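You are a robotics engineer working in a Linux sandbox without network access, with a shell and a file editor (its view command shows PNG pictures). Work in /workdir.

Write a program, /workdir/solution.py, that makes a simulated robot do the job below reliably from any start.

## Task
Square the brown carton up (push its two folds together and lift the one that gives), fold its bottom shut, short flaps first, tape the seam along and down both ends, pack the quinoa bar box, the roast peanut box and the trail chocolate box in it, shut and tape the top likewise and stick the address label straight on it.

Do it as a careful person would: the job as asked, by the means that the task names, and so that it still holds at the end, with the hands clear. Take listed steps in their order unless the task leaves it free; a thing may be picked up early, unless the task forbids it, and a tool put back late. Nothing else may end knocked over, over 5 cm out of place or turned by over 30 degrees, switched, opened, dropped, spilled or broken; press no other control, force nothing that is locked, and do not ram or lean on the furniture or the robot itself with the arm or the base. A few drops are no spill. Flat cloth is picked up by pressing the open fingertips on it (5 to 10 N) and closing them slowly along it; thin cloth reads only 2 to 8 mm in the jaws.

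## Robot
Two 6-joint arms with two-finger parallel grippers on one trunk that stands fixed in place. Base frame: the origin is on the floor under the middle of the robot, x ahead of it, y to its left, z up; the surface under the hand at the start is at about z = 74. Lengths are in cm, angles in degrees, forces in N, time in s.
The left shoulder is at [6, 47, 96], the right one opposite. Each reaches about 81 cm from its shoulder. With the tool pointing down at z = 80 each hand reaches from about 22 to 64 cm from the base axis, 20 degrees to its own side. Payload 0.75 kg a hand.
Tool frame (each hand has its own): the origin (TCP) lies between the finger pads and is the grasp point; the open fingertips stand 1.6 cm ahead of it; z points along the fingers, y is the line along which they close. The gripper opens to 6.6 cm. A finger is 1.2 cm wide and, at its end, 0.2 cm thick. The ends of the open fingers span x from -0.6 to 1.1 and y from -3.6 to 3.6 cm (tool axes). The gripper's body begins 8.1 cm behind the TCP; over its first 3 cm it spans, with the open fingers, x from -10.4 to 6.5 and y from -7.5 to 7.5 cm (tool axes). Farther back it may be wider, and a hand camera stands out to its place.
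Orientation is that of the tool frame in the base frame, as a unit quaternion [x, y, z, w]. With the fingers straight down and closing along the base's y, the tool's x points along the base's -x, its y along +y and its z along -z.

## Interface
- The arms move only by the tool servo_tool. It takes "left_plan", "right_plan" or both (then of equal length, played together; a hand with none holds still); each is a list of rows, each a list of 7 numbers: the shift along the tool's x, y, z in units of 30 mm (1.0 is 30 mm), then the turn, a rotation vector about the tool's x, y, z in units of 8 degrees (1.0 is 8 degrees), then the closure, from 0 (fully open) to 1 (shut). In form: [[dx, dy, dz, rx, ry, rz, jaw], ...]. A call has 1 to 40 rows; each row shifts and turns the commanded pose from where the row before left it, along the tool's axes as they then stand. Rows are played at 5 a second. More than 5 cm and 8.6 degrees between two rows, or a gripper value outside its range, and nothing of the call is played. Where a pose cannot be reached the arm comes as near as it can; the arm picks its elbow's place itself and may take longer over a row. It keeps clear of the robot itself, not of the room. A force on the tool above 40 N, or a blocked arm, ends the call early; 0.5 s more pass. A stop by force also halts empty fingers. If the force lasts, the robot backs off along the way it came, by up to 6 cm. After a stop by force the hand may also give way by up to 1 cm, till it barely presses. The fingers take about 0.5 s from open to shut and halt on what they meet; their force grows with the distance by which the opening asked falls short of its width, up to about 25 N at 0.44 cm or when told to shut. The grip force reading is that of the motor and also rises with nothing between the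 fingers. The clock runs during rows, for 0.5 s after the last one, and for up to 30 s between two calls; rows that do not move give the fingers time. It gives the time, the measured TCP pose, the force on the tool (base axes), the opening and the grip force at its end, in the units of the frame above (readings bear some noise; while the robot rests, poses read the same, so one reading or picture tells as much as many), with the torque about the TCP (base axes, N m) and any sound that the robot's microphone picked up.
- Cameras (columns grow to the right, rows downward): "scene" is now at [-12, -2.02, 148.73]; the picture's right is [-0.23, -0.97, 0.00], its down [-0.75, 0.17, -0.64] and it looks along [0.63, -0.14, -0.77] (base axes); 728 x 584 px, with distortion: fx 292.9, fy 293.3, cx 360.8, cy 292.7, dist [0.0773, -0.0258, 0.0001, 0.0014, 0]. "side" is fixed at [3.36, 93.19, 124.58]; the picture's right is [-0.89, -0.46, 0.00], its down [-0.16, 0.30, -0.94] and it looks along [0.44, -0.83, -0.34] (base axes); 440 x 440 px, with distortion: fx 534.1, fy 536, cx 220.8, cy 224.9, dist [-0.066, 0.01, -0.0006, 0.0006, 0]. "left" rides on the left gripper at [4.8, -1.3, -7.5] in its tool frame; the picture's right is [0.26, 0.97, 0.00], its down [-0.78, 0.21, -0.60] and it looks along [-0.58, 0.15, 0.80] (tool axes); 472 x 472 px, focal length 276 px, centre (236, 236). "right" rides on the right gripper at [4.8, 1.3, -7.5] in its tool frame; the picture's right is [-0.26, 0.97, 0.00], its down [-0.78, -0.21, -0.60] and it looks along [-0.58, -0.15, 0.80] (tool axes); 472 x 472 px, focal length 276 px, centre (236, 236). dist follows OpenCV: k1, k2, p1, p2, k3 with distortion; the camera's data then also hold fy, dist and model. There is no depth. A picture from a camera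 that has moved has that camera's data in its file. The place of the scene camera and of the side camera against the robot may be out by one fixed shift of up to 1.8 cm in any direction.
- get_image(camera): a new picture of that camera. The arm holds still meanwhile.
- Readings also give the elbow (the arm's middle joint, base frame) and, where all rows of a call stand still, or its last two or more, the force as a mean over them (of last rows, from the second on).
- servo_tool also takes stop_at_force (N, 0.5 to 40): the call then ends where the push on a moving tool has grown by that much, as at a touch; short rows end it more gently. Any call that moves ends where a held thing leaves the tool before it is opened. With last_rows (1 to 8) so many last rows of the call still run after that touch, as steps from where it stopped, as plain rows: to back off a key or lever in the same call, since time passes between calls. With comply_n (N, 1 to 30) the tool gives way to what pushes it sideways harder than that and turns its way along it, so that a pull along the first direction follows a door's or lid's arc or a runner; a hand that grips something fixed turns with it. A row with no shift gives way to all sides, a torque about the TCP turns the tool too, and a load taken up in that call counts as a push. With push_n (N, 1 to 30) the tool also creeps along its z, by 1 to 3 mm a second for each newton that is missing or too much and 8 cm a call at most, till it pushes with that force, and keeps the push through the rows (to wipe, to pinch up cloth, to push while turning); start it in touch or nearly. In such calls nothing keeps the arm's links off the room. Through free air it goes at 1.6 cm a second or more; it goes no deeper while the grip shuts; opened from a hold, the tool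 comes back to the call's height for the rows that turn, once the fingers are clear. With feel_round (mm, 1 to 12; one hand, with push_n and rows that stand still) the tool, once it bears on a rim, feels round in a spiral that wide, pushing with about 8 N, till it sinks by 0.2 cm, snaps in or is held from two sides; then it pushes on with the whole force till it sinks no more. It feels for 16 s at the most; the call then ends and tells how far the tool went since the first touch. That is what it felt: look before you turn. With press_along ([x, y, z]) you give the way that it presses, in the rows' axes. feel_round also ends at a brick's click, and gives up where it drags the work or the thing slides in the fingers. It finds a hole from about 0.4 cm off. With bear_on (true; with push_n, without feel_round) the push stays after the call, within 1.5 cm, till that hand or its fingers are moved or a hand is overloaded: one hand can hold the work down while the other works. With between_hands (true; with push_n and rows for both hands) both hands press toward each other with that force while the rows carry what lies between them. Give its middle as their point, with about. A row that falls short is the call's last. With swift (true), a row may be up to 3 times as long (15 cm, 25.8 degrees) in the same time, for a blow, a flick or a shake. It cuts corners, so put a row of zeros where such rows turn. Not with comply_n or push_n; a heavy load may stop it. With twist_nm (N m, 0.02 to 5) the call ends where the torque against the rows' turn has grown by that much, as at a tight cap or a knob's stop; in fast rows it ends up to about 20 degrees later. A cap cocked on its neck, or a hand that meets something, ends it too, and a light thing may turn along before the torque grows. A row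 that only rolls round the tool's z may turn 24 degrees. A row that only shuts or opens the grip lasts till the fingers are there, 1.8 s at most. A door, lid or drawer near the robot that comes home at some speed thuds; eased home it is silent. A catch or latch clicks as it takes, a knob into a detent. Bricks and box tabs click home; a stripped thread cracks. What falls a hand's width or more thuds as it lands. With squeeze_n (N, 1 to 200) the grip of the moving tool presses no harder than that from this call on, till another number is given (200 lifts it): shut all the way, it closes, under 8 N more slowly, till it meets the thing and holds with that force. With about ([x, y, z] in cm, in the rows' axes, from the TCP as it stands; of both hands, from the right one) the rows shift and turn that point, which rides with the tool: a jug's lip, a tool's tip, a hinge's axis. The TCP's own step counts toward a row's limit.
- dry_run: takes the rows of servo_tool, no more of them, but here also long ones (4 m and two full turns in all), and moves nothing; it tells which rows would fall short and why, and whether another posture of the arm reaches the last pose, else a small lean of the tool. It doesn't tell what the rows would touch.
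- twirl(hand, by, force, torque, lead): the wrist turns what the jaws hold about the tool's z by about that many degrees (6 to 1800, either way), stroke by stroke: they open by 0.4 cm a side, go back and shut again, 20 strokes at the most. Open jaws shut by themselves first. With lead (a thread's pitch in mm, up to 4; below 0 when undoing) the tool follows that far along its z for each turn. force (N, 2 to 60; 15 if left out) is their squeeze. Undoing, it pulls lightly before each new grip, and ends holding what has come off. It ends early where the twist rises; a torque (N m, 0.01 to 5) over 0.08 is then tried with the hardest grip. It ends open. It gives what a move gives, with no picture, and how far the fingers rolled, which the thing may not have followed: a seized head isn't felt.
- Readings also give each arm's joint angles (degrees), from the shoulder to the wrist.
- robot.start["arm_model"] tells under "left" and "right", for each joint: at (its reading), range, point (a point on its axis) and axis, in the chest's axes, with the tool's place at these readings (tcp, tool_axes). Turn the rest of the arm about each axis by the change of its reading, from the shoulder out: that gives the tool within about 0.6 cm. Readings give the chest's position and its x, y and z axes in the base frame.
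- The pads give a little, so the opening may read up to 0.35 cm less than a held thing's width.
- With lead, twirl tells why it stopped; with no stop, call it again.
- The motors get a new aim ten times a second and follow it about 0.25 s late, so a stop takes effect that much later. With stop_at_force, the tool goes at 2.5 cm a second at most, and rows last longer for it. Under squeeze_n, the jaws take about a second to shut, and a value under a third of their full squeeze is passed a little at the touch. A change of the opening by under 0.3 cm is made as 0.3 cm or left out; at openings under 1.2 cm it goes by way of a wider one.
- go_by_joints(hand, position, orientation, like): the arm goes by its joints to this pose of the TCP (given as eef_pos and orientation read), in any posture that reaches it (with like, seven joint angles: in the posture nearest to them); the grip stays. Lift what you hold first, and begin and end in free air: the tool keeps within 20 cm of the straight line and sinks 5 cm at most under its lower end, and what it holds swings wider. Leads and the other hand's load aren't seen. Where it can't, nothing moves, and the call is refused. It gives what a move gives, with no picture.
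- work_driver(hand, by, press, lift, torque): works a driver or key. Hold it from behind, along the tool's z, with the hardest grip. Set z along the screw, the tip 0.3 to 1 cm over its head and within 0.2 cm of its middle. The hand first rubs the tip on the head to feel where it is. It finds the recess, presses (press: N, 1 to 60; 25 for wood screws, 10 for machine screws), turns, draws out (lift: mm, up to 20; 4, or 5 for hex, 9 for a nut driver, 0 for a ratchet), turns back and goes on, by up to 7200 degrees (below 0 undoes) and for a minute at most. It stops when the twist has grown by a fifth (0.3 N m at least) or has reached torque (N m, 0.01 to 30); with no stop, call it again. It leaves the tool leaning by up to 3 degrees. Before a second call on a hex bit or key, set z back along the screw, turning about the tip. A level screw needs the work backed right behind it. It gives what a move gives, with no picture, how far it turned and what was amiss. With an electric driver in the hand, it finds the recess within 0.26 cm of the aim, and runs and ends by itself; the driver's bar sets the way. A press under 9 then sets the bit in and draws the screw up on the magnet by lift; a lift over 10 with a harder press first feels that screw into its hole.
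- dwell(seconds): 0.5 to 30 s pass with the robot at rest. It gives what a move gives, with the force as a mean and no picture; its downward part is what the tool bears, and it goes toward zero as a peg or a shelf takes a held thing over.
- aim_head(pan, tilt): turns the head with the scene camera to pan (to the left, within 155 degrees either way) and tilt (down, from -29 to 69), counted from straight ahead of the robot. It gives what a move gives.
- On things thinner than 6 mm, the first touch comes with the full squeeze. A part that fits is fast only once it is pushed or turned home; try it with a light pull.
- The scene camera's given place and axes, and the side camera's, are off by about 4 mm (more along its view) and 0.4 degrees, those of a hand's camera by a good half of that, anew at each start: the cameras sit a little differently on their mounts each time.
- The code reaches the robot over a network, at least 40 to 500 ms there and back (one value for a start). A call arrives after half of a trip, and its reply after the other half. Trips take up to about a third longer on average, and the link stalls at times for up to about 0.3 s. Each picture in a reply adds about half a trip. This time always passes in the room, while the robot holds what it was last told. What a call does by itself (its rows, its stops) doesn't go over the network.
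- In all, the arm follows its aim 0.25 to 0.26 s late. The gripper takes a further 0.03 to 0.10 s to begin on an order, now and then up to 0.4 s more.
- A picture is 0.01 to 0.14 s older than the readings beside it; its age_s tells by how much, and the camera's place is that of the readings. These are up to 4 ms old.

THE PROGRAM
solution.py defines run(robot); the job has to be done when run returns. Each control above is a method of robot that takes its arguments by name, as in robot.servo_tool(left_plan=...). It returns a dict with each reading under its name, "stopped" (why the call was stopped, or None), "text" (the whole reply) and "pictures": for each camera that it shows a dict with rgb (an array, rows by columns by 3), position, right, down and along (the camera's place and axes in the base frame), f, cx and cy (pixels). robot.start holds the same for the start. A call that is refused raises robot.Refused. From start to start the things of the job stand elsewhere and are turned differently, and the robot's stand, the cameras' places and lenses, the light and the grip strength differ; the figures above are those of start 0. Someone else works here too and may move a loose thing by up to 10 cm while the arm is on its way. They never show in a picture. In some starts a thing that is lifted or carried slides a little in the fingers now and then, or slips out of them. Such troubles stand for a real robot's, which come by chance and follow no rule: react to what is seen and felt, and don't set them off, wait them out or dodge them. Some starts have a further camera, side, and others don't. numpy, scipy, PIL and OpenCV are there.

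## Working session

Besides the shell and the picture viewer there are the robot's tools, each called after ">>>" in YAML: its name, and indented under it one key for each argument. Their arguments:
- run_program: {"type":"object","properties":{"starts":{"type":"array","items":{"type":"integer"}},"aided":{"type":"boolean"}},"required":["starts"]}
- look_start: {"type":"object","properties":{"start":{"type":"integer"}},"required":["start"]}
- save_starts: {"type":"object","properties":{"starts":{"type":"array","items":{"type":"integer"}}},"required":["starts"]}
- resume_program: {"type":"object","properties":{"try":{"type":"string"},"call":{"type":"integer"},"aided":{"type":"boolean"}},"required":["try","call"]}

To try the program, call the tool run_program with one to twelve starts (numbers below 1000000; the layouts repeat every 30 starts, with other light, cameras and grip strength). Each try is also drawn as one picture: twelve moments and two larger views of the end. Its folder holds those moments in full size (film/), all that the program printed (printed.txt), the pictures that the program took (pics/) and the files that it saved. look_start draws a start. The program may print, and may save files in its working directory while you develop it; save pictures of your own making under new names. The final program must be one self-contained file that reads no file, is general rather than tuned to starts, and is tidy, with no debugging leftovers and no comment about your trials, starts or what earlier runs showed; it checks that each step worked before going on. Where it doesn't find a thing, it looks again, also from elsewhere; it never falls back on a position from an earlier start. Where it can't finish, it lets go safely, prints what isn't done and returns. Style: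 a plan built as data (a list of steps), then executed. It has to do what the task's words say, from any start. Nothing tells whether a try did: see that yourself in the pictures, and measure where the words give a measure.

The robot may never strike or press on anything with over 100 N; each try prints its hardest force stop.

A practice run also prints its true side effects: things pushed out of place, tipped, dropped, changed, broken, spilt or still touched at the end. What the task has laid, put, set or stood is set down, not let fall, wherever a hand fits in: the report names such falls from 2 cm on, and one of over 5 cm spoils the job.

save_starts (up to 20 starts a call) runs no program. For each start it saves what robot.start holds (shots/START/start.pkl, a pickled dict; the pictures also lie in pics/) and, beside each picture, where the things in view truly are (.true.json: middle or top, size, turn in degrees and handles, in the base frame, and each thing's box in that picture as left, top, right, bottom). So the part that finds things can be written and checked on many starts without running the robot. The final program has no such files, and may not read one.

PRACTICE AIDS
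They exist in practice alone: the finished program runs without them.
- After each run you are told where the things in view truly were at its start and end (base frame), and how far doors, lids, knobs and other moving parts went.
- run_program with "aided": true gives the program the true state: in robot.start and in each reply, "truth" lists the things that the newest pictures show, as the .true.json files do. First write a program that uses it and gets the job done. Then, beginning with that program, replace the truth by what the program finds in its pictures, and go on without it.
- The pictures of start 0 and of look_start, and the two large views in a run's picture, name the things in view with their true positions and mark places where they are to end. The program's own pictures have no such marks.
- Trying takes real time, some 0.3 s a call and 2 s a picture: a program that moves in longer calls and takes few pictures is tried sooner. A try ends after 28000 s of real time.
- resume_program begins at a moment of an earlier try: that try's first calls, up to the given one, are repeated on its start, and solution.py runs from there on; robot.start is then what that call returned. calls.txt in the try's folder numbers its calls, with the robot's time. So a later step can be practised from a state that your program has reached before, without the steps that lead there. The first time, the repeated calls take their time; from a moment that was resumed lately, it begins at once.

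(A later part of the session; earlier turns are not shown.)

```bash
cd /workdir && cat src/50_job.py
```

```text
# ---------------------------------------------------------------- the job

SURVEY = np.array([[0, -20, 152, 80, 38, -42], [18, -42, 152, -4, 26, 60], [58, -36, 162, -90, 30, 38],
                   [78, -4, 134, -62, 64, 96], [64, 0, 98, -20, 72, 70], [54, -16, 104, 4, 60, 72],
                   [50, -2, 106, 12, 56, 34], [50, 22, 60, -40, 74, -18]], float)
DOWN = frame(-Z, y=Y)
AJAR = 12       # least angle of the carton's walls at which a fingertip gets under the fold
END = LONG / 2 + CARD
TAPE_SPOTS = np.array([(-END, -2.8), (-END, -1), *[(along, 0.4) for along in np.linspace(-10.4, 10.4, 12)], (END, -1), (END, -2.8)])
SPOTS = {"standing": (11.5, (-14, -10)), "rolling": (8, (-9, -8)), "packing": (7.5, (-3, 1)), "folding": (9.5, (-13, -8)),
         "taping": (9.5, (-14.5, -12))}


class Job:
    def __init__(self, robot):
        self.robot, self.body = robot, Body(robot)
        self.left, self.right = self.body.arms
        self.head = np.zeros(6)     # error of the scene camera
        self.corner = None          # near left corner of the table
        self.things = {}            # Blocks of what stands on the table, by name
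        self.carton = None          # the carton as last seen
        self.hoped = []             # where it may have been taken since
        self.flaps = np.zeros(8)    # the angles at which its flaps should rest
        self.bare = set(range(len(TAPE_SPOTS)))
        self.home = None            # where the tape gun belongs
        self.gun_hold = None        # the gun's axes in the hand
        self.put_back = {}          # for each hand that carries something, how to set it down again
        self.attempt = 0

    # ------------------------------------------------------------ looking

    def look(self, arm=None):
        name = "scene" if arm is None else arm.side
        view = View(self.robot.get_image(camera=name)["pictures"][name], arm)
        return view.correct(self.head) if arm is None else view.correct(arm.mount, arm.zero)

    def seek(self, name, fit):
        """Find a thing with the scene camera; failing that, look again, and then from above with each hand."""
        for arm in (None, None, *self.body.arms):
            if arm is not None:
                self.body.go(arm, *self.route(arm, Pose(MIRROR[arm.side] @ vec(30, -26, 110), DOWN, OPEN)))
            found = fit(self.look(arm))
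            if arm is not None:
                self.withdraw(arm)
            if found is not None:
                return found
        raise Trouble(f"the {name} was not found")

    def on_table(self, view):
        return within(view, Block(self.corner + vec(21, -55, 2), 0, vec(42, 110, 4)))

    def find_box(self, name):
        """Look for one box; the others are noted where they show."""
        def fit(view):
            region = self.on_table(view) & ~within(view, self.things["gun"])
            boxes = {other: fit_box(view, other, region) for other in BOXES if other == name or other in self.things}
            self.things.update({other: box for other, box in boxes.items() if box is not None})
            return boxes[name]

        return self.seek(name, fit)

    def find_gun(self):
        self.things["gun"] = self.seek("tape gun", lambda view: fit_gun(view, self.on_table(view)))
        return self.things["gun"]

    def label_in(self, view):
        return fit_label(view, within(view, Block(self.corner + vec(26, -30, FEEDER[2]), 0, vec(30, 36, 0))))

    def find_label(self):
        label = self.seek("address label", self.label_in)
        self.things["label"], self.things["feeder"] = label, feeder_of(label)
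        return label

    def find_carton(self):
        guesses = [guess._replace(wall=wall, flaps=self.flaps) for guess in [self.carton] + self.hoped
                   for wall in ((2, 14, 24, 40, 60, 78, 90) if guess.lying else (guess.wall,))]

        def fit(view):
            for radius, spin in ((12, 24), (24, 72)):
                found, seen = fit_carton(view, guesses, radius, range(-spin, spin + 1, 4))
                if seen > 0.3:
                    return found
            return None

        self.carton, self.hoped = self.seek("carton", fit), []
        self.things["carton"] = self.carton._replace(flaps=self.flaps).block()
        return self.carton

    def find_flat(self):
        """Find the lying carton; gives its left fold, the direction to the other fold and the angle of its walls."""
        carton = self.find_carton()
        along = carton.axes[:, 0]
        return at_height(carton.middle - along * (LONG + WIDE * cos(carton.wall)) / 2, TABLE), yaw_of(along), carton.wall

    def find_seam(self):
        if not self.find_carton().upper.any():
            raise Trouble("the carton is not upright")
        return self.carton.seam

    def glance(self, view):
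        """Follow a slight shift of the shut carton while the hands are over it; tells whether it is still there."""
        found, seen = fit_carton(view, [self.carton._replace(flaps=np.where(self.carton.upper, 90, self.flaps))], 2, (-4, 0, 4))
        if seen > 0.3:
            self.carton = found
        return seen > 0.3

    def take_stock(self):
        self.corner = find_corner(self.look())
        self.home = self.find_gun()
        self.carton = Carton(self.corner + vec(17, -62, 0), np.column_stack([-Y, Z, -X]))
        self.find_carton()
        self.find_label()
        for name in BOXES:
            self.find_box(name)

    # ------------------------------------------------------------ moving about

    def retreat(self):
        """After a trouble: ease off, come clear, set down what is still held and withdraw."""
        body = self.body
        body.relax()
        body.move({arm: [arm.pose] for arm in body.arms}, free=False)
        loaded = [arm for arm in self.put_back if arm.opening > 1]
        for arm in body.arms:
            if arm not in loaded:
                arm.lever, arm.load, gap = Z * TIP, 0.0, max(arm.gap, 2.0)
                clear = shifted(backed(arm.pose, 3), Z, gap)
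                body.go(arm, Pose(gap=gap), Pose(), *[clear] * (reach(arm.side, [clear]) > 0), free=False)
                self.withdraw(arm)
        chores, self.put_back = [self.put_back[arm] for arm in loaded], {}
        for chore in chores:
            chore()

    def withdraw(self, *arms):
        """Lift the hands and take them out of the scene camera's way."""
        arms = arms or self.body.arms
        rests = {arm: Pose(MIRROR[arm.side] @ vec(30, -44 if arm is self.left else -62, 104), DOWN, OPEN) for arm in arms}
        arms = [arm for arm in arms if np.linalg.norm(arm.pose.p - rests[arm].p) > 3]
        if arms:
            self.body.move({arm: self.route(arm, rests[arm]) for arm in arms})

    def route(self, arm, pose, over=None):
        """Waypoints to a pose by way of a safe height."""
        over = self.ceiling() if over is None else over
        stops = [arm.pose, self.raised(arm, arm.pose, over), self.raised(arm, pose, over), pose]
        return [point for a, b in zip(stops, stops[1:]) for point in arm.leg(a, b)]

    def ceiling(self):
        return max([TABLE + 8] + [block.corners()[:, 2].max() for block in self.things.values()]) + 3

    @staticmethod
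    def raised(arm, pose, over):
        """The pose lifted till the hand is above a height; drawn in or tipped down if that is out of reach."""
        inward = unit(at_height(MIRROR[arm.side] @ SHOULDER - pose.p, 0))
        pivot = unit(np.cross(Z, pose.axes[:, 2]) + 1e-6)
        for tilt, pull in sorted(np.ndindex(5, 13), key=lambda change: 4 * change[0] + change[1]):
            high = Pose(pose.p + inward * pull, turn(pivot, 10 * tilt) @ pose.axes, pose.gap)
            high = shifted(high, Z * max(0.0, over - hand_points(high)[:, 2].min()))
            if reach(arm.side, [high]) > min(reach(arm.side, [pose]) - 1, 0):
                return high
        return pose

    def others(self, *names):
        return [block for name, block in self.things.items() if name not in names]

    def calibrate(self):
        self.robot.aim_head(pan=-12, tilt=47)
        self.withdraw()
        views = [self.look()]
        for k in range(len(SURVEY)):
            self.body.fly({arm: Pose(*forward(arm.side, SURVEY[(k + lead) % len(SURVEY)]), OPEN)
                           for arm, lead in ((self.left, 4), (self.right, 0))})
            views += [self.look(arm) for arm in self.body.arms]
        errors, agreeing, _ = solve_errors(views)
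        if agreeing < 300:
            raise Trouble("the cameras do not agree")
        for arm, row in zip(self.body.arms, errors):
            arm.mount, arm.zero = row[:6], row[6:]
        self.head = errors[2, :6]
        self.withdraw()

    # ------------------------------------------------------------ the small boxes

    def grip_for(self, name, pitches=(0, 12, -12, 24, -24)):
        """The most upright pose in which the left hand can take a box across its width, or None."""
        box = self.things[name]
        for pitch in pitches:
            for yaw in (wrap(box.yaw + 45, 180) - 45, wrap(box.yaw + 45, 180) + 135):
                grip = Pose(at_height(box.middle, box.middle[2] + box.size[2] / 2),
                            frame(heading(yaw, 90 - pitch), y=heading(yaw + 90)), OPEN)
                poses = [grip, backed(grip, 3), backed(grip, 6)]
                if reach("left", poses) > 3 and clearance(poses, self.others(name)) > 0.7:
                    return grip
        return None

    def slide_box(self, name, goal):
        """Draw a box over the table with two fingertips on its top."""
        box, options = self.things[name], []
        way = at_height(goal - box.middle, 0)
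        top = at_height(box.middle, TABLE + box.size[2]) - unit(way) * 0.5
        for arm in self.body.arms:
            for yaw in (box.yaw + 90, box.yaw - 90):
                for lean in (0, 15, -15, 30, -30, 42, -42):
                    pose = tip_pose(top, frame(heading(yaw, 90 - lean), y=heading(yaw + 90)), 4.0)
                    poses = [pose, backed(pose, 4), backed(pose, 8), shifted(pose, way), shifted(pose, way + 4 * Z)]
                    room = clearance(poses, self.others(name) + [TABLETOP])
                    options.append((min(room, 2) * 8 + min(reach(arm.side, poses) - 3, 0) * 20 - abs(lean) / 10, arm, pose))
        _, arm, pose = max(options, key=lambda option: option[0])
        self.body.go(arm, *self.route(arm, backed(pose, 8)), backed(pose, 2))
        self.body.go(arm, shifted(pose, -0.45 * Z), step=0.6)
        self.body.go(arm, shifted(pose, way * (1 + 0.6 / np.linalg.norm(way)) - 0.45 * Z), step=1.0, free=False)
        self.body.go(arm, shifted(arm.pose, Z), backed(arm.pose, 5), step=1.5, free=False)
        self.withdraw(arm)

    def take_box(self, name, *pitches):
        """Grip a box with the left hand and lift it a little."""
        arm = self.left
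        for _ in range(6):
            self.find_box(name)
            grip = self.grip_for(name, *pitches)
            if grip is None:
                self.slide_box(name, self.open_spot(name, *pitches))
                continue
            self.body.go(arm, *self.route(arm, backed(grip, 6)))
            view, box = self.look(arm), self.things[name]
            self.things[name] = box = fit_box(view, name, within(view, box._replace(size=box.size + vec(4, 4, 0)))) or box
            grip = self.grip_for(name, *pitches) or grip
            self.body.go(arm, backed(grip, 3.5), grip, step=1.0)
            self.body.go(arm, Pose(gap=0.0), squeeze_n=12)
            if abs(arm.opening - box.size[1]) < 0.6:
                self.put_back[arm] = partial(self.set_down, grip)
                self.body.go(arm, backed(grip, 4, 0.0), step=1.2, free=False)
                return grip
            self.body.go(arm, Pose(gap=OPEN), Pose(), backed(grip, 6), free=False)
            self.withdraw(arm)
        raise Trouble(f"the {name} could not be picked up")

    def set_down(self, pose):
        """Stand the box in the left hand on the table."""
        arm = self.left
        self.body.go(arm, *self.route(arm, shifted(pose, 2 * Z, 0.0), self.ceiling() + 2))
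        self.body.go(arm, pose._replace(gap=0.0), step=0.6)
        self.put_back.pop(arm, None)
        self.body.go(arm, Pose(gap=OPEN), free=False)
        self.body.go(arm, backed(pose, 5, OPEN))
        self.withdraw(arm)

    def open_spot(self, name, *pitches):
        """The nearest free place to which a box can be slid so that the left hand can take it."""
        box = self.things[name]
        spots = [box.middle + far * heading(yaw) for far in (4, 6, 8, 11, 14, 18) for yaw in (135, 160, 110, 180, 90, 60, 0, -135)]
        try:
            for spot in spots:
                way = np.linspace(box.corners(), box.corners() + spot - box.middle, 6)[1:].reshape(-1, 3)
                self.things[name] = box._replace(middle=spot - 1.5 * unit(spot - box.middle))
                if spot[0] > self.corner[0] + 5 and min(b.distance(way).min() for b in self.others(name)) > 0.3 and self.grip_for(name, *pitches):
                    return spot
        finally:
            self.things[name] = box
        raise Trouble(f"the {name} is out of reach")

    def set_aside(self, name, place):
        """Clear the work area: put a box by the table's left edge."""
        grip, arm, box = self.take_box(name), self.left, self.things[name]
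        spin = turn(Z, wrap(-90 - yaw_of(np.cross(grip.axes[:, 1], Z))))
        middle = at_height(self.corner + vec(5 + 9.5 * place, -7.5, 0), box.middle[2])
        self.set_down(Pose(middle + spin @ (grip.p - box.middle), spin @ grip.axes))
        if np.linalg.norm(self.find_box(name).middle - middle) > 5:
            raise Trouble(f"the {name} is still in the way")

    def pack(self, name, along, floor):
        """Set a box down crosswise in the carton, so far along the seam and so high above the table."""
        body, arm = self.body, self.left
        rim, yaw = self.find_seam()
        grip, box = self.take_box(name, (12,)), self.things[name]
        spin = turn(Z, wrap(yaw - 90 - yaw_of(grip.axes[:, 0])))
        middle = at_height(rim + heading(yaw) * along + heading(yaw + 90) * 1.3, TABLE + floor + box.size[2] / 2)
        down = Pose(middle + spin @ (grip.p - box.middle), spin @ grip.axes, 0.0)
        over = shifted(down, Z * (rim[2] + 5 - down.p[2]))
        body.go(arm, *self.route(arm, over, self.ceiling() + 1))
        body.go(arm, shifted(down, 3 * Z), step=1.2)
        body.go(arm, shifted(down, 0.2 * Z), step=0.6, free=False)
        del self.things[name], self.put_back[arm]
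        body.go(arm, Pose(gap=box.size[1] + 0.6), Pose(), free=False)
        body.go(arm, shifted(down, 3 * Z, arm.gap), over._replace(gap=arm.gap), step=1.5, free=False)
        view = self.look(arm)
        self.withdraw(arm)
        if cover(view, np.cumsum(tinted(view.rgb, BOXES[name][1]), 1), Block(middle, yaw + 90, box.size).corners()) < 8:
            raise Trouble(f"the {name} is not in the carton")
< truncated lines 291-475 >
...inch(middle, yaw, flip):
            return Pose(at_height(middle + heading(yaw + 90) * (WIDE + CARD) / 2, rim[2] + FLAP - 2.2),
                        frame(-Z, x=flip * heading(yaw)), OPEN)

        if arrived(rim, yaw):
            return
        self.hoped = [self.carton._replace(middle=spot, axes=turn(Z, seam - yaw) @ self.carton.axes)]
        flip = max((1, -1), key=lambda f: reach("right", [pinch(rim, yaw, f), pinch(spot, seam, f)]))
        first, last = pinch(rim, yaw, flip), pinch(spot, seam, flip)
        self.body.go(arm, *self.route(arm, backed(first, 5)))
        self.body.go(arm, first, step=1.2)
        self.body.go(arm, Pose(gap=0.0), squeeze_n=14)
        way = [shifted(pinch(rim + (spot - rim) * t, yaw + (seam - yaw) * t, flip), 0.8 * Z, 0.0) for t in np.linspace(0, 1, 7)]
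        self.body.go(arm, *way, last._replace(gap=0.0), step=1.2, swing=4, free=False)
        self.body.go(arm, Pose(gap=OPEN), free=False)
        self.body.go(arm, backed(last, 5))
        self.withdraw(arm)
        if not arrived(*self.find_seam()):
            raise Trouble("the carton did not come along")

    def bend(self, left, right):
        """Pinch each long flap at a first angle, hold it at a second till it sets and let go at a third."""
        body, (rim, yaw) = self.body, self.find_seam()
        angles = {self.left: left, self.right: right}

        def pinch(arm, stage, style, gap=0.0, back=0.0):
            (along, flip), angle = style, np.interp(stage, [0, 1, 2], angles[arm])
            out = heading(yaw - 90 if arm is self.left else yaw + 90)
            up = Z * cos(angle) - out * sin(angle)
            return Pose(rim + out * (WIDE + CARD) / 2 + heading(yaw) * along + up * (5.3 + back), frame(-up, x=flip * heading(yaw)), gap)

        def room(arm, style):
            return reach(arm.side, [pinch(arm, stage, style, back=4.5 * (stage in (0, 2))) for stage in np.linspace(0, 2, 25)])

        def play(stages, gap=0.0, back=0.0, **options):
            body.move({arm: [pinch(arm, stage, styles[arm], gap, back) for stage in stages] for arm in body.arms}, **options)

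        staggers = [{arm: max(((along, 1), (along, -1)), key=lambda style: room(arm, style)) for arm, along in zip(body.arms, stagger)}
                    for stagger in ((7, -1), (-1, 7))]
        styles = max(staggers, key=lambda option: min(room(arm, option[arm]) for arm in body.arms))
        body.move({arm: self.route(arm, pinch(arm, 0, styles[arm], OPEN, 4.5)) for arm in body.arms})
        play([0], OPEN, step=1.2)
        play([0], squeeze_n=200)
        play(np.linspace(0, 1, 9), step=0.8, swing=3, free=False)
        body.wait(10)
        play(np.linspace(1, 2, 4), step=0.8, swing=3, free=False)
        play([2], OPEN, free=False)
        play([2], OPEN, 4.5, step=1.5)
        self.withdraw()
        self.check_flaps(False, (left[2], right[2]), 20)

    def face_flaps(self, short):
        """Bring the hands beside two opposite flaps; gives a function that turns {arm: stages of flap_press} into paths."""
        rim, yaw = self.find_seam()
        presses = {arm: flap_press(arm.side, rim, yaw, short) for arm in self.body.arms}
        self.body.move({arm: self.route(arm, press(0, 0, 3)) for arm, press in presses.items()})
        return lambda stages: {arm: [presses[arm](*stage) for stage in way] for arm, way in stages.items()}

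    def break_crease(self, paths, folding, backing, radius, last):
        """Fold one flap against the other hand, which backs the carton at a distance from its own crease."""
        angles = range(10, last + 1, 10)
        self.body.move(paths({folding: [(0, 0, 2), (0, 0, 2), (0, 0)], backing: [(0, 0, 2), (0, 0, 2, radius), (0, 0, 0, radius)]}), step=0.8)
        self.body.insist(paths({folding: [(angle,) for angle in angles],
                                backing: [(0, max(cos(angle), 0), 0, radius) for angle in angles]}), step=0.8)

    def fold_short(self):
        """Break both creases, then hold the flaps well down in the carton, so that they spring back to level."""
        body, left, right = self.body, self.left, self.right
        paths = self.face_flaps(True)
        for folding, backing, radius in ((right, left, 3.0), (left, right, -0.8)):
            self.break_crease(paths, folding, backing, radius, 110)
            body.wait(10)
            body.relax()
            body.move(paths({folding: [(98, 0.4), (60, 0), (60, 0, 2)],
                             backing: [(0, 0.2, 0, radius), (0, 0, 0, radius), (0, 0, 2, radius)]}), step=0.8, free=False)
        body.move(paths({left: [(60, 0, 2)] * 3 + [(60, 0)], right: [(0, 0, 2.5), (30, 0, 2), (60, 0, 2), (60, 0)]}), step=0.8)
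        body.insist(paths({arm: [(angle, min(1, (angle - 60) / 25)) for angle in np.linspace(60, 145, 9)[1:]] for arm in body.arms}), step=0.8)
        body.wait(12)
        body.relax()
        body.move(paths({arm: [(angle, 0) for angle in range(135, 94, -10)] + [(90, 0, 2)] for arm in body.arms}), step=0.8, free=False)
        self.withdraw()
        self.check_flaps(True, (88, 88), 20)

    def fold_long(self):
        """Fold one long flap and press the short ones level with it, then fold the other; hold both till they set."""
        body, paths = self.body, self.face_flaps(False)
        first, second = body.arms if self.attempt % 2 else body.arms[::-1]
        self.break_crease(paths, first, second, 3.0, 50)
        if np.linalg.norm(first.lag) > 2:
            raise Trouble("a long flap is stuck")
        body.relax()
        body.move(paths({first: [(60,), (70,), (80,), (90,), (90, 3.4, 0, 5.2)],
                         second: [(0, share, 0, 3.0) for share in (0.5, 0.35, 0.2, 0)] + [(0, 0, 1.5, 3.0), (0, 0, 1.5), (0, 0)]}), step=0.8, free=False)
        body.insist(paths({second: [(angle,) for angle in range(10, 51, 10)]}), step=0.8)
        if np.linalg.norm(second.lag) > 2:
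            raise Trouble("a long flap is stuck")
        body.relax()
        body.move(paths({second: [(60,), (70,), (80,), (90,), (90, 1.3)], first: [(90, 3.4, 0, 5.2)] * 4 + [(90, 1.5, 0, 5.2)]}), step=0.8, free=False)
        body.wait(12)
        body.move(paths({arm: [(90, 0), (90, 0, 2), (90, 0, 3.5, 1.5)] for arm in body.arms}), step=0.8, free=False)
        self.withdraw()
        self.check_flaps(False, (53, 53), 17)

    # ------------------------------------------------------------ taping

    @staticmethod
    def gun_grip(gun):
        return Pose(gun.middle + gun.axes @ GUN_GRIP, frame(heading(gun.yaw, 52), y=-gun.axes[:, 1]), OPEN)

    def gun_lift(self, gun):
        """Joint angles with the gun just above a place, and high above it."""
        low = shifted(self.gun_grip(gun), 2.5 * Z)
        q = inverse("right", *low[:2])
        return q, np.r_[inverse("right", low.p + vec(-5, 0, 20), low.axes)[:3], q[3:]]

    def gun_approach(self, gun):
        """Joint angles with the open hand high above the gun, and just behind its handle."""
        q = inverse("right", *backed(self.gun_grip(gun), 7)[:2])
        return np.r_[self.gun_lift(gun)[1][:3], q[3:]], q

    def fetch_gun(self):
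        """Bring a stray gun home: let it hang from the end of its handle, then lay it down on its proper side."""
        body, arm, gun, home = self.body, self.right, self.things["gun"], self.home
        blocks = self.others("gun") + [TABLETOP, TRUNK, Block(gun.middle + gun.axes[:, 0] * 4, gun.yaw, vec(11, 12, 6))]
        options = []
        for along, lean, tilt, flip in product((-12.5, -10), range(-50, 51, 10), (0, 15, -15), (1, -1)):
            axes = turn(gun.axes[:, 0], tilt) @ frame(heading(gun.yaw, 90 - lean), y=flip * gun.axes[:, 1])
            grip = Pose(at_height(gun.middle + gun.axes @ vec(along, -1.75 * self.gun_side, 0), 76.8), axes, OPEN)
            poses = [grip, backed(grip, 5), shifted(grip, 8 * Z)]
            room = min(reach("right", poses), 6) + 4 * min(clearance(poses, blocks), 1)
            options.append((room - abs(tilt) / 8 - abs(lean) / 30 - along / 2 - flip * self.gun_side / 2, grip, along, flip))
        _, grip, along, flip = max(options, key=lambda option: option[0])
        length, end = 15.35 - along, at_height(home.middle + home.axes @ vec(along, -1.75, 0), TABLE)

        def lay(ahead, up, lean=35):
            return Pose(end + home.axes[:, 0] * ahead + Z * up, frame(heading(home.yaw, 90 - lean), y=flip * self.gun_side * home.axes[:, 1]), 0.0)

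        body.go(arm, *self.route(arm, backed(grip, 5)))
        body.go(arm, grip, step=1.0)
        body.go(arm, Pose(gap=0.0), squeeze_n=15)
        high = self.raised(arm, shifted(grip, 8 * Z, 0.0), TABLE + length + 1)
        body.go(arm, shifted(grip, 8 * Z, 0.0), *arm.leg(shifted(grip, 8 * Z), high), step=1.5, free=False)
        body.go(arm, *arm.leg(high, lay(0, length + 3, 0)), lay(16, length + 3), step=2, swing=5)
        body.go(arm, *[lay(16 - length * sin(a), length * cos(a) + 2.9 * sin(a) - 0.3) for a in range(0, 37, 6)], step=0.8)
        body.go(arm, lay(0, 2.8), step=1.0, free=False)
        body.go(arm, Pose(gap=OPEN), Pose(), backed(lay(0, 2.8), 6, OPEN), free=False)
        self.withdraw(arm)

    def take_gun(self):
        body, arm, gun = self.body, self.right, self.find_gun()
        body.go(arm, *arm.through(self.gun_approach(gun)[0]))
        view = self.look(arm)
        gun = fit_gun(view, within(view, gun._replace(size=gun.size + vec(20, 20, 0)))) or gun
        grip = self.gun_grip(gun)
        body.go(arm, *arm.through(self.gun_approach(gun)[1]))
        body.go(arm, grip, step=1.0)
        body.go(arm, Pose(gap=0.0), squeeze_n=200)
        if abs(arm.opening - 2.2) > 0.5:
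            raise Trouble("the tape gun is not in the hand")
        self.put_back[arm] = self.put_gun
        self.gun_hold = grip.axes.T @ gun.axes @ turn(Y, 10)        # it tips till its handle meets the palm
        arm.lever, arm.load = self.gun_hold @ (ROLLER - GUN_GRIP), 3.0
        body.go(arm, *arm.through(*self.gun_lift(gun)), step=1.5, free=False)

    def put_gun(self):
        body, arm, grip = self.body, self.right, self.gun_grip(self.home)
        low = self.carton.seam[0][2] + 8 - (arm.pose.p + arm.pose.axes @ arm.lever)[2]
        if low > 1:
            body.go(arm, shifted(arm.pose, low * Z), step=1.5)
        body.go(arm, *arm.through(self.gun_lift(self.home)[1]))
        body.go(arm, *arm.through(self.gun_lift(self.home)[0]), step=2)
        body.go(arm, grip._replace(gap=0.0), step=0.5, free=False)
        arm.lever, arm.load = Z * TIP, 0.0
        self.put_back.pop(arm, None)
        body.go(arm, grip._replace(gap=0.0), Pose(gap=OPEN), Pose(), backed(grip, 7), step=1.5, free=False)
        body.go(arm, *arm.through(self.gun_approach(self.home)[0]))
        self.things["gun"] = self.home
        self.withdraw(arm)

    def tape(self, depth):
        """Tape the seam and so far down both ends; the left hand holds the flaps and the carton down."""
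        body, left = self.body, self.left
        rim, yaw = self.find_seam()
        body.go(left, *self.route(left, straddle(rim, yaw, 6), rim[2] + 7))
        body.go(left, straddle(rim, yaw, 3.5, 4), straddle(rim, yaw, 0, 10), straddle(rim, yaw, 0, 24), step=0.7)
        if not self.glance(self.look()) or left.lag[2] < -1.5:
            raise Trouble("the flaps are not held shut")
        self.take_gun()
        run = TapeRun(self, depth)
        run.far_half()
        body.go(left, straddle(rim, yaw), straddle(rim, yaw, 3), steady(rim, yaw, 3), steady(rim, yaw), steady(rim, yaw, 0, 22), step=1.0, free=False)
        run.near_half()
        body.go(left, steady(rim, yaw), steady(rim, yaw, 4), free=False)
        self.withdraw(left)
        self.put_gun()

    def check_tape(self):
        """Look at the seam and at the near end, and with the right hand at the far end."""
        self.flaps[self.carton.upper] = 90
        arm, (rim, yaw) = self.right, self.find_seam()
        way, across = heading(yaw), heading(yaw + 90)
        spots = rim + TAPE_SPOTS @ [way, Z]
        near = taped(self.look(), spots[2:], across)
        self.body.go(arm, *self.route(arm, Pose(rim - 19 * way + 4 * Z, frame(heading(yaw, 75), x=-way), OPEN)))
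        bare = set(np.flatnonzero(~np.r_[taped(self.look(arm), spots[:2], across), near]))
        self.withdraw(arm)
        self.bare = bare or set(range(len(spots)))
        if bare:
            raise Trouble("the tape has gaps")

    # ------------------------------------------------------------ the label

    def stick_label(self):
        """Peel the label off its feeder and lay it along the seam; the right hand holds it while the left lets go, then smooths it."""
        body, left, right = self.body, self.left, self.right
        (rim, seam), label = self.find_seam(), self.find_label()
        patch = Block(rim + heading(seam - 90) * 3.1 + 0.45 * Z, seam - 180, LABEL)

        def room(skew):
            grips = [label_grip(where, skew, up, 3.0) for where in (label, patch) for up in (0, 4, 11)]
            poses = grips + [backed(grip, 4) for grip in grips[::3]]
            return min(reach("left", poses) / 3, clearance(poses[:3] + poses[6:7], self.others("label", "feeder")), 1.8) - abs(skew) / 100

        def press(along, force=0.0, up=0.0):
            return tip_pose(patch.middle + patch.axes[:, 0] * along + Z * (0.2 + up), frame(heading(seam, 70), x=-Z), 4.0, -Z * force)

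        def dabs(*places):
            return [press(along, force, up) for along in places for force, up in ((0, 0.7), (0, 0), (8, 0), (8, 0), (0, 0))]

        skew = max(range(-20, 75, 3), key=room)
        body.go(left, *self.route(left, backed(label_grip(label, skew, 0, 3.0), 4)))
        body.go(left, label_grip(label, skew, 0, 3.0), step=0.8)
        body.go(left, Pose(gap=0.0), squeeze_n=200)
        body.go(left, *[label_grip(label, skew, up) for up in (1, 2, 3, 4, 5, 6.5, 11)], step=0.6, swing=3, free=False)
        body.go(left, *left.leg(left.pose, label_grip(patch, skew, 10)), step=2)
        if self.label_in(self.look()):
            raise Trouble("the label has stayed on its feeder")
        body.go(left, *[label_grip(patch, skew, up) for up in (6.5, 5, 4)], step=0.6, swing=3)
        body.go(left, *[label_grip(patch, skew, up) for up in (3, 2, 1, 0.2)], step=0.4, swing=3, free=False)
        body.go(right, *self.route(right, press(4.9, 0, 3)))
        body.go(right, *dabs(4.9, 3.5, 2.1, 0.7)[:-1], step=0.6)
        loose, out = label_grip(patch, skew, 0.5, 1.2), 3 * heading(seam)
        body.go(left, loose, Pose(), free=False)
        body.go(left, shifted(loose, out), step=0.4, free=False)
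        body.go(left, shifted(backed(loose, 5), 2 * Z + out), free=False)
        body.go(right, press(0.7), press(0.7, 0, 0.7), *dabs(-0.7, -2.1, -3.5, -4.9), press(-4.9, 0, 3), step=0.6, free=False)
        self.withdraw()
        if not printed_on(self.look(), patch):
            raise Trouble("the label is not on the carton")
```

```bash
cd /workdir && sed -n 288,480p src/50_job.py
```

```text
        self.withdraw(arm)
        if cover(view, np.cumsum(tinted(view.rgb, BOXES[name][1]), 1), Block(middle, yaw + 90, box.size).corners()) < 8:
            raise Trouble(f"the {name} is not in the carton")

    # ------------------------------------------------------------ squaring the carton

    def flat_spot(self):
        return vec(self.corner[0] + 8, min(self.corner[1] - 30.5, -0.5), TABLE)

    def draw_flat(self):
        """Slide the flat carton to where both hands reach its folds."""
        body, goal = self.body, self.flat_spot()

        def press(arm, fold, yaw, up=0.0, push=np.zeros(3)):
            axes, gap = (frame(heading(-82, 45), x=-Z), 0.0) if arm is self.left else (frame(-Z, y=-heading(yaw)), OPEN)
            return tip_pose(fold + heading(yaw) * spots[arm] + Z * (1.2 + up), axes, gap, push)

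        for _ in range(5):
            fold, yaw, angle = self.find_flat()
            if angle > AJAR or np.linalg.norm(fold - goal) < 2.5 and abs(yaw + 90) < 6:
                return
            spots = {self.left: 2, self.right: 29}
            if reach("left", [press(self.left, fold, yaw, up) for up in (0, 5)]) < 2 or clearance([press(self.left, fold, yaw)], self.others("carton")) < 1:
                spots = {self.right: 19}
            body.move({arm: self.route(arm, press(arm, fold, yaw, 2)) for arm in spots})
            body.move({arm: [press(arm, fold, yaw), press(arm, fold, yaw, 0, -6 * Z)] for arm in spots}, step=0.6)
            body.insist({arm: [press(arm, fold + (goal - fold) * t, yaw - (yaw + 90) * t, 0, -6 * Z) for t in (0.3, 0.7, 1, 1)] for arm in spots},
                        normal=Z, step=1.5, swing=3)
            body.relax()
            body.move({arm: [press(arm, goal, -90), press(arm, goal, -90, 5)] for arm in spots}, step=1.5, free=False)
            self.withdraw()
        raise Trouble("the flat carton could not be moved into place")

    def meet_folds(self, stop, lift, along):
        """Bring the hands down beside the two folds and move them in."""
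        beside = {self.left: shifted(stop, -2.2 * along), self.right: shifted(lift, 2.2 * along)}
        self.body.move({arm: self.route(arm, shifted(pose, 2 * Z)) for arm, pose in beside.items()})
        self.body.move({arm: [beside[arm], beside[arm]._replace(push=pose.push * Z), pose._replace(push=pose.push * Z), pose]
                        for arm, pose in zip(beside, (stop, lift))}, step=0.55)

    def open_flat(self):
        """Push the folds together and lift the right one.  Sliding on the table sets each fingertip's edge on its crease."""
        body, left, right = self.body, self.left, self.right
        fold, yaw, angle = self.find_flat()
        along = heading(yaw)
        if angle > AJAR:
            return

        def stop(force):
            return tip_pose(fold - 0.1 * along + 0.2 * Z, frame(heading(yaw, 45), y=-Z), 0.0, force * along - 4 * Z)

        def lift(angle, force, down=0.0):
            return tip_pose(fold + along * (LONG + 0.3 + WIDE * cos(angle)) + Z * WIDE * sin(angle),
                            frame(heading(yaw + 180, 45), x=-Z), OPEN, -along * force - Z * down)

        def play(*stages):
            body.move({left: [stop(force) for _, force in stages], right: [lift(*stage) for stage in stages]}, step=0.7, free=False)

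        self.meet_folds(stop(8), lift(max(angle, 2), 9, 3), along)
        play((10, 9), (16, 16), (24, 20))
        play((32, 12), (40, 8), (58, 6))
        body.wait(6)
        play((45, 4), (30, 0))
        body.move({left: [shifted(stop(0), Z - 3 * along)], right: [shifted(lift(25, 0), 3 * along)]}, step=1.0, free=False)
        self.withdraw()

    def square_up(self):
        """Raise the right fold well past square and hold it there, so that the tube stays square."""
        body, left, right = self.body, self.left, self.right
        fold, yaw, start = self.find_flat()
        along = heading(yaw)
        if start < AJAR:
            raise Trouble("the carton has not opened")

        def stop(force):
            return tip_pose(fold - 0.3 * along + 0.55 * Z, frame(heading(yaw, 45), x=-Z), OPEN, force * (along - 0.6 * Z))

        def lift(angle, force=0.0, down=0.0):
            """One finger's pad bears on the fold and the other fingertip on the upper wall."""
            axes, slope = frame(heading(yaw + 180, 74), y=-along), max(angle, 74)
            corner = fold + along * (LONG + CARD * sin(angle) + WIDE * cos(angle)) + Z * (2 * CARD + WIDE * sin(angle))
            pad = corner - OPEN * cos(74) * (Z + along * cos(slope) / sin(slope))
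            return tip_pose(pad + axes[:, 1] * OPEN / 2, axes, OPEN, -along * force - Z * down)

        self.meet_folds(stop(4), shifted(lift(start), 0.3 * Z), along)
        rise = [(angle, 5, max(angle - 55, 0) / 4) for angle in range(int(start) + 8, 81, 8)] + [(86, 3, 16)]
        body.move({left: [stop(4)], right: [lift(*stage) for stage in rise]}, step=1.0, free=False)
        body.wait(4)
        body.go(left, shifted(stop(0), Z - 5 * along), shifted(stop(0), 12 * Z - 16 * along), free=False)
        body.go(right, *[lift(*stage) for stage in ((95, 3, 16), (105, 2, 12), (115, 1, 9), (125, 0, 7), (135, 0, 6))], step=1.0, free=False)
        body.wait(10)
        body.go(right, *[lift(angle, 0, max(angle - 100, 0) / 6) for angle in range(125, 84, -10)], backed(lift(85), 4), step=1.0, free=False)
        self.things["carton"] = Block(fold + along * 11 + Z * 7.7, yaw, vec(22.7, 25, 15.4))
        self.withdraw()
        if self.find_carton().wall < 72:
            raise Trouble("the carton does not stay square")

    # ------------------------------------------------------------ carrying the carton

    def bearing(self, arm, stations, face, spot):
        """The best way for a hand to bear on a wall at every station, as a pose in the carton's axes."""
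        blocks, options = self.others("carton") + [TABLETOP, TRUNK], []
        half = abs(face) @ vec(LONG, WIDE, DEEP) / 2 + CARD
        for phase in range(0, 360, 30):
            across = turn(face, phase) @ Z
            for tilt in (12, 24, 36):
                for flip in (1, -1):
                    axes = frame(across * sin(tilt) - face * cos(tilt), x=flip * across)
                    grip = tip_pose(spot + face * (half + 0.6 * sin(tilt)), axes, 0.0)
                    poses = [place.holds(backed(grip, 3)) for place in (stations[0], stations[-1])]
                    poses[1:1] = [place.holds(grip) for place in stations]
                    joints = np.array([inverse(arm.side, *pose[:2]) for pose in poses])
                    room = min((joints - LOWEST).min(), (HIGHEST - joints).min(), 12)
                    if room > 0 and abs(np.diff(joints, axis=0)).max() < 45:
                        travel = abs(np.diff(joints, axis=0)).max()
                        options.append((room + 6 * min(clearance(poses, blocks), 2.5) - travel / 4 - tilt / 6, grip))
        if not options:
            raise Trouble(f"the {arm.side} hand cannot follow the carton")
        return max(options, key=lambda option: option[0])[1]

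    def carry(self, stations, axis, spot, squeeze=6):
        """Hold the carton between the hands by two opposite walls and take it through stations."""
        side = axis * np.sign(stations[0].axes[1] @ axis)
        faces = {self.left: side, self.right: -side}
        grips = {arm: self.bearing(arm, stations, face, spot) for arm, face in faces.items()}

        def at(place, force=0.0, off=0.0):
            return {arm: place.holds(shifted(grip, faces[arm] * off)._replace(push=-faces[arm] * force))
                    for arm, grip in grips.items()}

        def play(*stages, **options):
            self.body.move({arm: [stage[arm] for stage in stages] for arm in grips}, **options)

        self.hoped = stations[-1:]
        self.body.move({arm: self.route(arm, pose) for arm, pose in at(stations[0], off=3).items()})
        play(at(stations[0]), at(stations[0], squeeze), step=0.7)
        play(*[at(place, squeeze) for place in stations[1:len(stations) // 2]], step=1.2, swing=4, free=False)
        play(*[at(place, squeeze) for place in stations[len(stations) // 2:]], step=1.2, swing=4, free=False)
        play(at(stations[-1]), at(stations[-1], off=3), step=0.8, free=False)
        self.withdraw()
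        if self.find_carton().axes[2] @ stations[-1].axes[2] < 0.7:
            raise Trouble("the carton has not turned")

    def stand_up(self):
        """Turn the lying tube so that its bottom is up."""
        if self.find_carton().lying:
            self.carry(self.carton.way_to(self.spot("standing"), turn(Z, -90)), X, 3.3 * Z)

    def turn_over(self):
        """Roll the carton onto an end wall and from there onto its taped bottom."""
        carton = self.find_carton()
        near = -np.sign(carton.axes[1, 1])
        upright = turn(Z, -8) @ np.diag([-near, -near, 1.0])
        if carton.axes[2, 2] > 0.7:
            self.carry(carton.way_to(self.spot("rolling"), turn(heading(82), 90) @ upright), Y, near * 6 * X - 1.5 * Z)
        if self.carton.axes[2, 2] > -0.7:
            self.carry(self.carton.way_to(self.spot("packing"), turn(heading(82), 180) @ upright), Y, -3.8 * Z)

    def spot(self, work):
        """Where the carton stands for a kind of work, by the table's front edge."""
        ahead, (near, far) = SPOTS[work]
        return vec(self.corner[0] + ahead, np.interp(self.corner[0], [27, 32.5], [near, far]), 0)

    # ------------------------------------------------------------ flaps

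    def flap_of(self, arm, short):
        """The number of the upper flap on a hand's side."""
        carton = self.carton
        out = heading(carton.seam[1] - (0 if short else 90)) * (1 if arm is self.left else -1)
        return int(carton.upper.argmax() + (np.array([-Y, Y, X, -X]) @ carton.axes.T @ out).argmax())

    def check_flaps(self, short, angles, slack):
        """See that the flaps on the left and on the right rest near given angles."""
        numbers, before = [self.flap_of(arm, short) for arm in self.body.arms], self.flaps.copy()
        self.flaps[numbers] = angles
        if abs(self.find_carton().flaps[numbers] - angles).max() > slack and self.attempt < 2:
            self.flaps = before
            raise Trouble("a flap has sprung back")

    def swing(self, spot, seam):
        """Take the carton by a long flap and set it on a spot with its seam in a given direction."""
        arm, spot = self.right, self.spot(spot)
        rim, yaw = self.find_seam()

        def arrived(rim, yaw):
            return np.linalg.norm(at_height(rim, 0) - spot) < 2.5 and abs(yaw - seam) < 7

        def pinch(middle, yaw, flip):
            return Pose(at_height(middle + heading(yaw + 90) * (WIDE + CARD) / 2, rim[2] + FLAP - 2.2),
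                        frame(-Z, x=flip * heading(yaw)), OPEN)

        if arrived(rim, yaw):
            return
```

```bash
cd /workdir && cat src/10_geo.py src/20_arm.py src/37_poses.py
```

```text
"""Make up, pack, tape and label a carton with two arms.

Lengths are in cm and angles in degrees, in the base frame.  The job is the list of steps in plan().
"""
from collections import namedtuple
from contextlib import suppress
from functools import partial
from itertools import product

import cv2
import numpy as np
from scipy.optimize import least_squares, minimize
from scipy.spatial.transform import Rotation

X, Y, Z = np.eye(3)
TABLE = 74.0


class Trouble(Exception):
    """A step did not work."""


# ---------------------------------------------------------------- geometry

def vec(*values):
    return np.array(values, float)


def unit(v):
    return v / np.linalg.norm(v, axis=-1, keepdims=True)


def sin(angle):
    return np.sin(np.radians(angle))


def cos(angle):
    return np.cos(np.radians(angle))


def wrap(angle, period=360):
    return (angle + period / 2) % period - period / 2


def turn(axis, angle=1.0):
    """Rotation about a unit axis by an angle, or by a rotation vector."""
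    return cv2.Rodrigues(np.radians(np.asarray(axis, float) * angle))[0]


def turn_of(matrix):
    return np.degrees(Rotation.from_matrix(matrix).as_rotvec())


def heading(yaw, down=0.0):
    return vec(cos(yaw) * cos(down), sin(yaw) * cos(down), -sin(down))


def yaw_of(v):
    return float(np.degrees(np.arctan2(v[1], v[0])))


def frame(z, x=None, y=None):
    """Tool axes from the direction of the fingers and a hint for one other axis."""
    z = unit(z)
    y = unit(np.cross(z, x) if y is None else y - z * (y @ z))
    return np.column_stack([np.cross(y, z), y, z])


def at_height(p, z):
    return vec(p[0], p[1], z)


# ---------------------------------------------------------------- arm model

SHOULDER = vec(6, -47, 96)
UPPER, UPPER_BEND, FORE, HAND = np.hypot(5.955, 30), np.degrees(np.arctan2(5.955, 30)), 30.0, 19.97
LOWEST, HIGHEST = vec(-170, -100, 24, -165, 8, -168), vec(170, 67, 172, 165, 121, 168)
FLANGE = np.array([[0, 0, 1.0], [0, 1, 0], [-1, 0, 0]])
MIRROR = {"left": np.diag([1.0, -1, 1]), "right": np.eye(3)}
FRICTION = vec(0.09, 0.73, 0.49, 0.22, 0.23, 0.2)      # degrees by which each joint trails its aim
SAG = vec(0, 0.023, 0.0143, 0.059, 0.03, 0)            # degrees per cm of the hand's lever
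GIVE = vec(7.2, 2.2, 2.6, 5, 2, 30) / 1000             # degrees per N cm
STRAIN = vec(3, 1.5, 1.5, 0, 0, 0)                     # most degrees of wind-up against a lag
OPEN = 6.6
TIP = 1.6                                              # fingertips ahead of the tool centre


def linkage(q):
    """Tool pose, joint axes and joint places of the right arm."""
    waist = turn(Z, q[0])
    elbow = SHOULDER + waist @ turn(Y, q[1] + UPPER_BEND) @ Z * UPPER
    fore = waist @ turn(Y, q[1] + q[2] - 90)
    wrist = elbow + fore @ X * FORE
    rolled = fore @ turn(X, q[3])
    bent = rolled @ turn(Y, q[4])
    axes = bent @ turn(X, q[5]) @ FLANGE
    return (wrist + axes[:, 2] * HAND, axes, np.array([Z, waist @ Y, waist @ Y, fore @ X, rolled @ Y, bent @ X]),
            np.array([SHOULDER, SHOULDER, elbow, wrist, wrist, wrist]))


def forward(side, q):
    p, axes = linkage(q)[:2]
    return MIRROR[side] @ p, MIRROR[side] @ axes @ MIRROR[side]


def inverse(side, p, axes):
    """Joint angles for a tool pose, with the elbow up and the wrist bent down."""
    p, axes = MIRROR[side] @ p, MIRROR[side] @ axes @ MIRROR[side]
    wrist = p - axes[:, 2] * HAND - SHOULDER
    span = min(np.linalg.norm(wrist), UPPER + FORE - 1e-6)
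    lean = np.arctan2(np.hypot(wrist[0], wrist[1]), wrist[2])
    lean -= np.arccos((UPPER ** 2 + span ** 2 - FORE ** 2) / (2 * UPPER * span))
    bend = np.pi - np.arccos((UPPER ** 2 + FORE ** 2 - span ** 2) / (2 * UPPER * FORE))
    q = vec(yaw_of(wrist), np.degrees(lean) - UPPER_BEND, np.degrees(bend) + UPPER_BEND)
    w = (turn(Z, q[0]) @ turn(Y, q[1] + q[2] - 90)).T @ axes @ FLANGE.T
    return np.r_[q, np.degrees([np.arctan2(w[1, 0], -w[2, 0]), np.arccos(np.clip(w[0, 0], -1, 1)),
                                np.arctan2(w[0, 1], w[0, 2])])]


def margin(side, p, axes):
    """Degrees left to the nearest joint limit; negative where the pose is out of reach."""
    q = inverse(side, p, axes)
    return float(min((q - LOWEST).min(), (HIGHEST - q).min()))


def sag(q, load=0.0):
    """How far the joints yield to the weight of the hand and of its load."""
    p, axes, spindles, places = linkage(q)
    return (np.cross(SAG[:, None] * (p - 12 * axes[:, 2] - places) + GIVE[:, None] * load * (p - places), -Z) * spindles).sum(1)


# A waypoint: tool centre, tool axes, opening (None keeps each as it is) and the force to bear with.
Pose = namedtuple("Pose", "p axes gap push", defaults=(None, None, None, np.zeros(3)))


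def tip_pose(tip, axes, gap=None, push=np.zeros(3)):
    return Pose(tip - axes[:, 2] * TIP, axes, gap, push)


class Arm:
    """One arm in true coordinates; zero errors, friction and sag are allowed for in what it is told."""

    def __init__(self, side, reading):
        self.side = side
        self.zero = np.zeros(6)         # true minus read joint angles
        self.mount = np.zeros(6)        # shift and turn of the hand camera on its mount
        self.drift = np.zeros(6)        # direction in which each joint last moved
        self.lever = Z * TIP            # where a push acts, in the tool's axes
        self.load = 0.0                 # weight in the hand
        self.read(reading)
        self.gap = OPEN if self.opening > OPEN - 0.4 else 0.0
        self.settle()

    def read(self, reading):
        self.q = np.delete(reading[self.side + "_joint angles"], 2)
        self.opening = reading[self.side + "_opening"]
        self.force = np.array(reading[self.side + "_force"])

    @property
    def pose(self):
        return Pose(*forward(self.side, self.q + self.zero), self.gap)

    @property
    def tip(self):
        return self.pose.p + self.pose.axes[:, 2] * TIP

    @property
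    def lag(self):
        """How far the point where the tool bears is held back from its goal."""
        return self.goal.p - self.pose.p + (self.goal.axes - self.pose.axes) @ self.lever

    def aim_for(self, q):
        return forward(self.side, q + FRICTION * self.drift - sag(q, self.load))

    def settle(self):
        """Take the present pose as the goal; true while nothing but a carried load acts on the tool."""
        self.goal, self.aim, self.strain = self.pose, self.aim_for(self.q), np.zeros(6)

    def joints_for(self, pose):
        """Joint angles of a pose, wound up so far that the soft joints bear its push."""
        q = inverse(self.side, pose.p, pose.axes)
        spindles, places = linkage(q)[2:]
        point, push = MIRROR[self.side] @ (pose.p + pose.axes @ self.lever), MIRROR[self.side] @ pose.push
        return q + self.strain + GIVE * (np.cross(point - places, push) * spindles).sum(1)

    def stiffen(self, normal=None):
        """Wind the joints up by what they lag, against a force that was not foreseen; not along a given normal."""
        q = inverse(self.side, *self.goal[:2])
        if normal is None:
            self.strain = np.clip(self.strain + 0.8 * (q - self.q - self.zero) * (STRAIN > 0), -STRAIN, STRAIN)
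        else:
            short = inverse(self.side, self.goal.p + self.lag - normal * (self.lag @ normal), self.goal.axes) - q
            self.strain = np.clip(self.strain + 0.7 * short, -STRAIN[0], STRAIN[0])

    def row(self, pose):
        q = self.joints_for(pose)
        self.drift = np.clip(self.drift + (q - self.joints_for(self.goal)) / 0.15, -1, 1)
        (p0, axes0), (p1, axes1) = self.aim, self.aim_for(q - self.zero)
        self.goal, self.aim, self.gap = pose, (p1, axes1), pose.gap
        return [*map(float, axes0.T @ (p1 - p0) / 3), *map(float, turn_of(axes0.T @ axes1) / 8), 1 - pose.gap / OPEN]

    def through(self, *stops):
        """Waypoints that take the joints evenly from one set of angles to the next."""
        stops = [inverse(self.side, *self.pose[:2]), *stops]
        return [Pose(*forward(self.side, q)) for a, b in zip(stops, stops[1:])
                for q in np.linspace(a, b, int(abs(b - a).max() / 6) + 2)[1:]]

    def leg(self, start, end):
        """Waypoints between two poses: on a straight line if the joints can follow it, else joint by joint."""
        q0, q1 = inverse(self.side, *start[:2]), inverse(self.side, *end[:2])
        count = int(max(abs(q1 - q0).max() / 12, np.linalg.norm(end.p - start.p) / 6)) + 2
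        shares, spin = np.linspace(0, 1, count + 1), turn_of(start.axes.T @ end.axes)
        curved = [Pose(*forward(self.side, q0 + (q1 - q0) * t), end.gap) for t in shares]
        straight = [Pose(start.p + (end.p - start.p) * t, start.axes @ turn(spin, t) if np.linalg.norm(spin) < 20 else pose.axes, end.gap)
                    for t, pose in zip(shares, curved)]
        joints = np.array([inverse(self.side, *pose[:2]) for pose in straight])
        fits = reach(self.side, straight) > min(reach(self.side, [start, end]) - 1, 0) and abs(np.diff(joints, axis=0)).max() < 30
        return (straight if fits else curved)[1:-1] + [end]


class Body:
    """Moves one or both arms through waypoints."""

    def __init__(self, robot):
        self.robot, self.sounds = robot, []
        self.left, self.right = self.arms = Arm("left", robot.start), Arm("right", robot.start)

    def move(self, paths, step=3.0, swing=6.0, free=True, **options):
        """Play {arm: waypoints} in step with each other.  Give free=False for a move that begins in contact."""
        for arm in paths:
            if free:
                arm.settle()
        tracks = {arm: [arm.goal] for arm in paths}
        for k in range(max(map(len, paths.values()))):
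            legs = {}
            for arm, path in paths.items():
                a, b = tracks[arm][-1], path[min(k, len(path) - 1)]
                b = Pose(*(old if new is None else new for old, new in zip(a, b)))
                legs[arm] = a, b, turn_of(a.axes.T @ b.axes)
            count = int(max(max(np.linalg.norm(b.p - a.p) / step, np.linalg.norm(w) / swing,
                                np.linalg.norm(b.push - a.push) / 3) for a, b, w in legs.values()) + 0.95) or 1
            for arm, (a, b, w) in legs.items():
                tracks[arm] += [Pose(a.p + (b.p - a.p) * t, a.axes @ turn(w, t), b.gap, a.push + (b.push - a.push) * t)
                                for t in np.arange(1, count + 1) / count]
        for arm, track in tracks.items():
            if min(margin(arm.side, *pose[:2]) for pose in track) < -2.5:
                raise Trouble(f"the {arm.side} arm cannot reach that far")
        for k in range(1, len(next(iter(tracks.values()))), 40):
            plans = {arm.side + "_plan": [arm.row(pose) for pose in track[k:k + 40]] for arm, track in tracks.items()}
            reply = self.note(self.robot.servo_tool(**plans, **options))
            if reply["stopped"]:
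                for arm in paths:
                    arm.settle()
                raise Trouble("the move was stopped: " + reply["stopped"])

    def insist(self, paths, normal=None, **options):
        """Play waypoints one by one, each time making up for the lag so far."""
        for stage in zip(*paths.values()):
            self.move({arm: [pose] for arm, pose in zip(paths, stage)}, free=False, **options)
            for arm in paths:
                arm.stiffen(normal)

    def relax(self):
        for arm in self.arms:
            arm.strain = np.zeros(6)

    def go(self, arm, *path, **options):
        self.move({arm: path}, **options)

    def fly(self, goals):
        """Take {arm: pose} through free air."""
        self.move({arm: arm.leg(arm.pose, pose) for arm, pose in goals.items()})

    def wait(self, seconds):
        self.note(self.robot.dwell(seconds=seconds))

    def note(self, reply):
        for arm in self.arms:
            arm.read(reply)
        self.sounds.append(str(reply.get("heard") or ""))
        return reply



# ---------------------------------------------------------------- hand poses on the upright carton

def flap_press(side, rim, yaw, short):
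    """How a hand folds the flap on its side: gives its pose as a function of the flap's angle."""
    out = heading(yaw if short else yaw - 90) * (1 if side == "left" else -1)
    half, moment = (LONG / 2, 22) if short else (WIDE / 2, 30)

    def press(skew, angle, share=1.0, off=0.0, radius=None):
        up, normal = Z * cos(angle) - out * sin(angle), out * cos(angle) + Z * sin(angle)
        pitch = np.interp(angle, [0, 90, 145], [15, 45, 68] if short else [22, 38, 38])
        lever = np.interp(angle, [30, 100, 135], [6, 4.2, 3.6] if short else [6, 4.6, 4.6])
        axes = frame(heading(yaw_of(-out) + skew, pitch), x=-Z)
        tip = rim + out * half + up * (radius or lever) + normal * (CARD + off + 0.6 * abs(axes[:, 0] @ normal))
        push = normal + Z * (0 if radius else 0.3 * max(cos(angle), 0))
        return tip_pose(tip, axes, OPEN if short else 0.0, -push * share * moment / lever)

    def room(skew):
        stages = [(0, 0, 3), (0, 0, 0, 3), (45,), (90,)] + [(145,)] * short
        return min(reach(side, [press(skew, *stage) for stage in stages]), 7) - abs(skew) / 15

    return partial(press, max((0,) if short else range(0, 50, 5), key=room))


def straddle(rim, yaw, up=0.0, force=0.0):
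    """The left hand with a fingertip on each long flap."""
    return tip_pose(rim + heading(yaw) * 4 + Z * (0.75 + up), frame(heading(yaw + 180, 55), x=-Z), OPEN, -Z * force)


def steady(rim, yaw, up=0.0, force=0.0):
    """The left hand on the left flap, out of the tape gun's way."""
    poses = [tip_pose(rim + heading(yaw - 90) * 5.8 + heading(yaw) + Z * (0.8 + up), frame(heading(yaw + 90 + skew, 45), x=-Z), 0.0, -Z * force)
             for skew in (45, 35, 25, 15, 0)]
    return poses[max([0] + [k for k, pose in enumerate(poses) if reach("left", [shifted(pose, Z * (4 - up))]) > 6])]


def label_grip(label, skew, up=0.0, gap=0.0):
    """The left hand pinching a label's near edge, lifted along the arc of peeling."""
    tip = label.middle + label.axes @ vec(1.2 - LABEL[0] / 2 + min(up, 6.5) ** 2 / 21, 1.5 * sin(skew), 0.3 + up)
    return tip_pose(tip, label.axes @ turn(Y, 17 + min(up, 4) * 2.5) @ frame(heading(-skew), y=-Z), gap)
```

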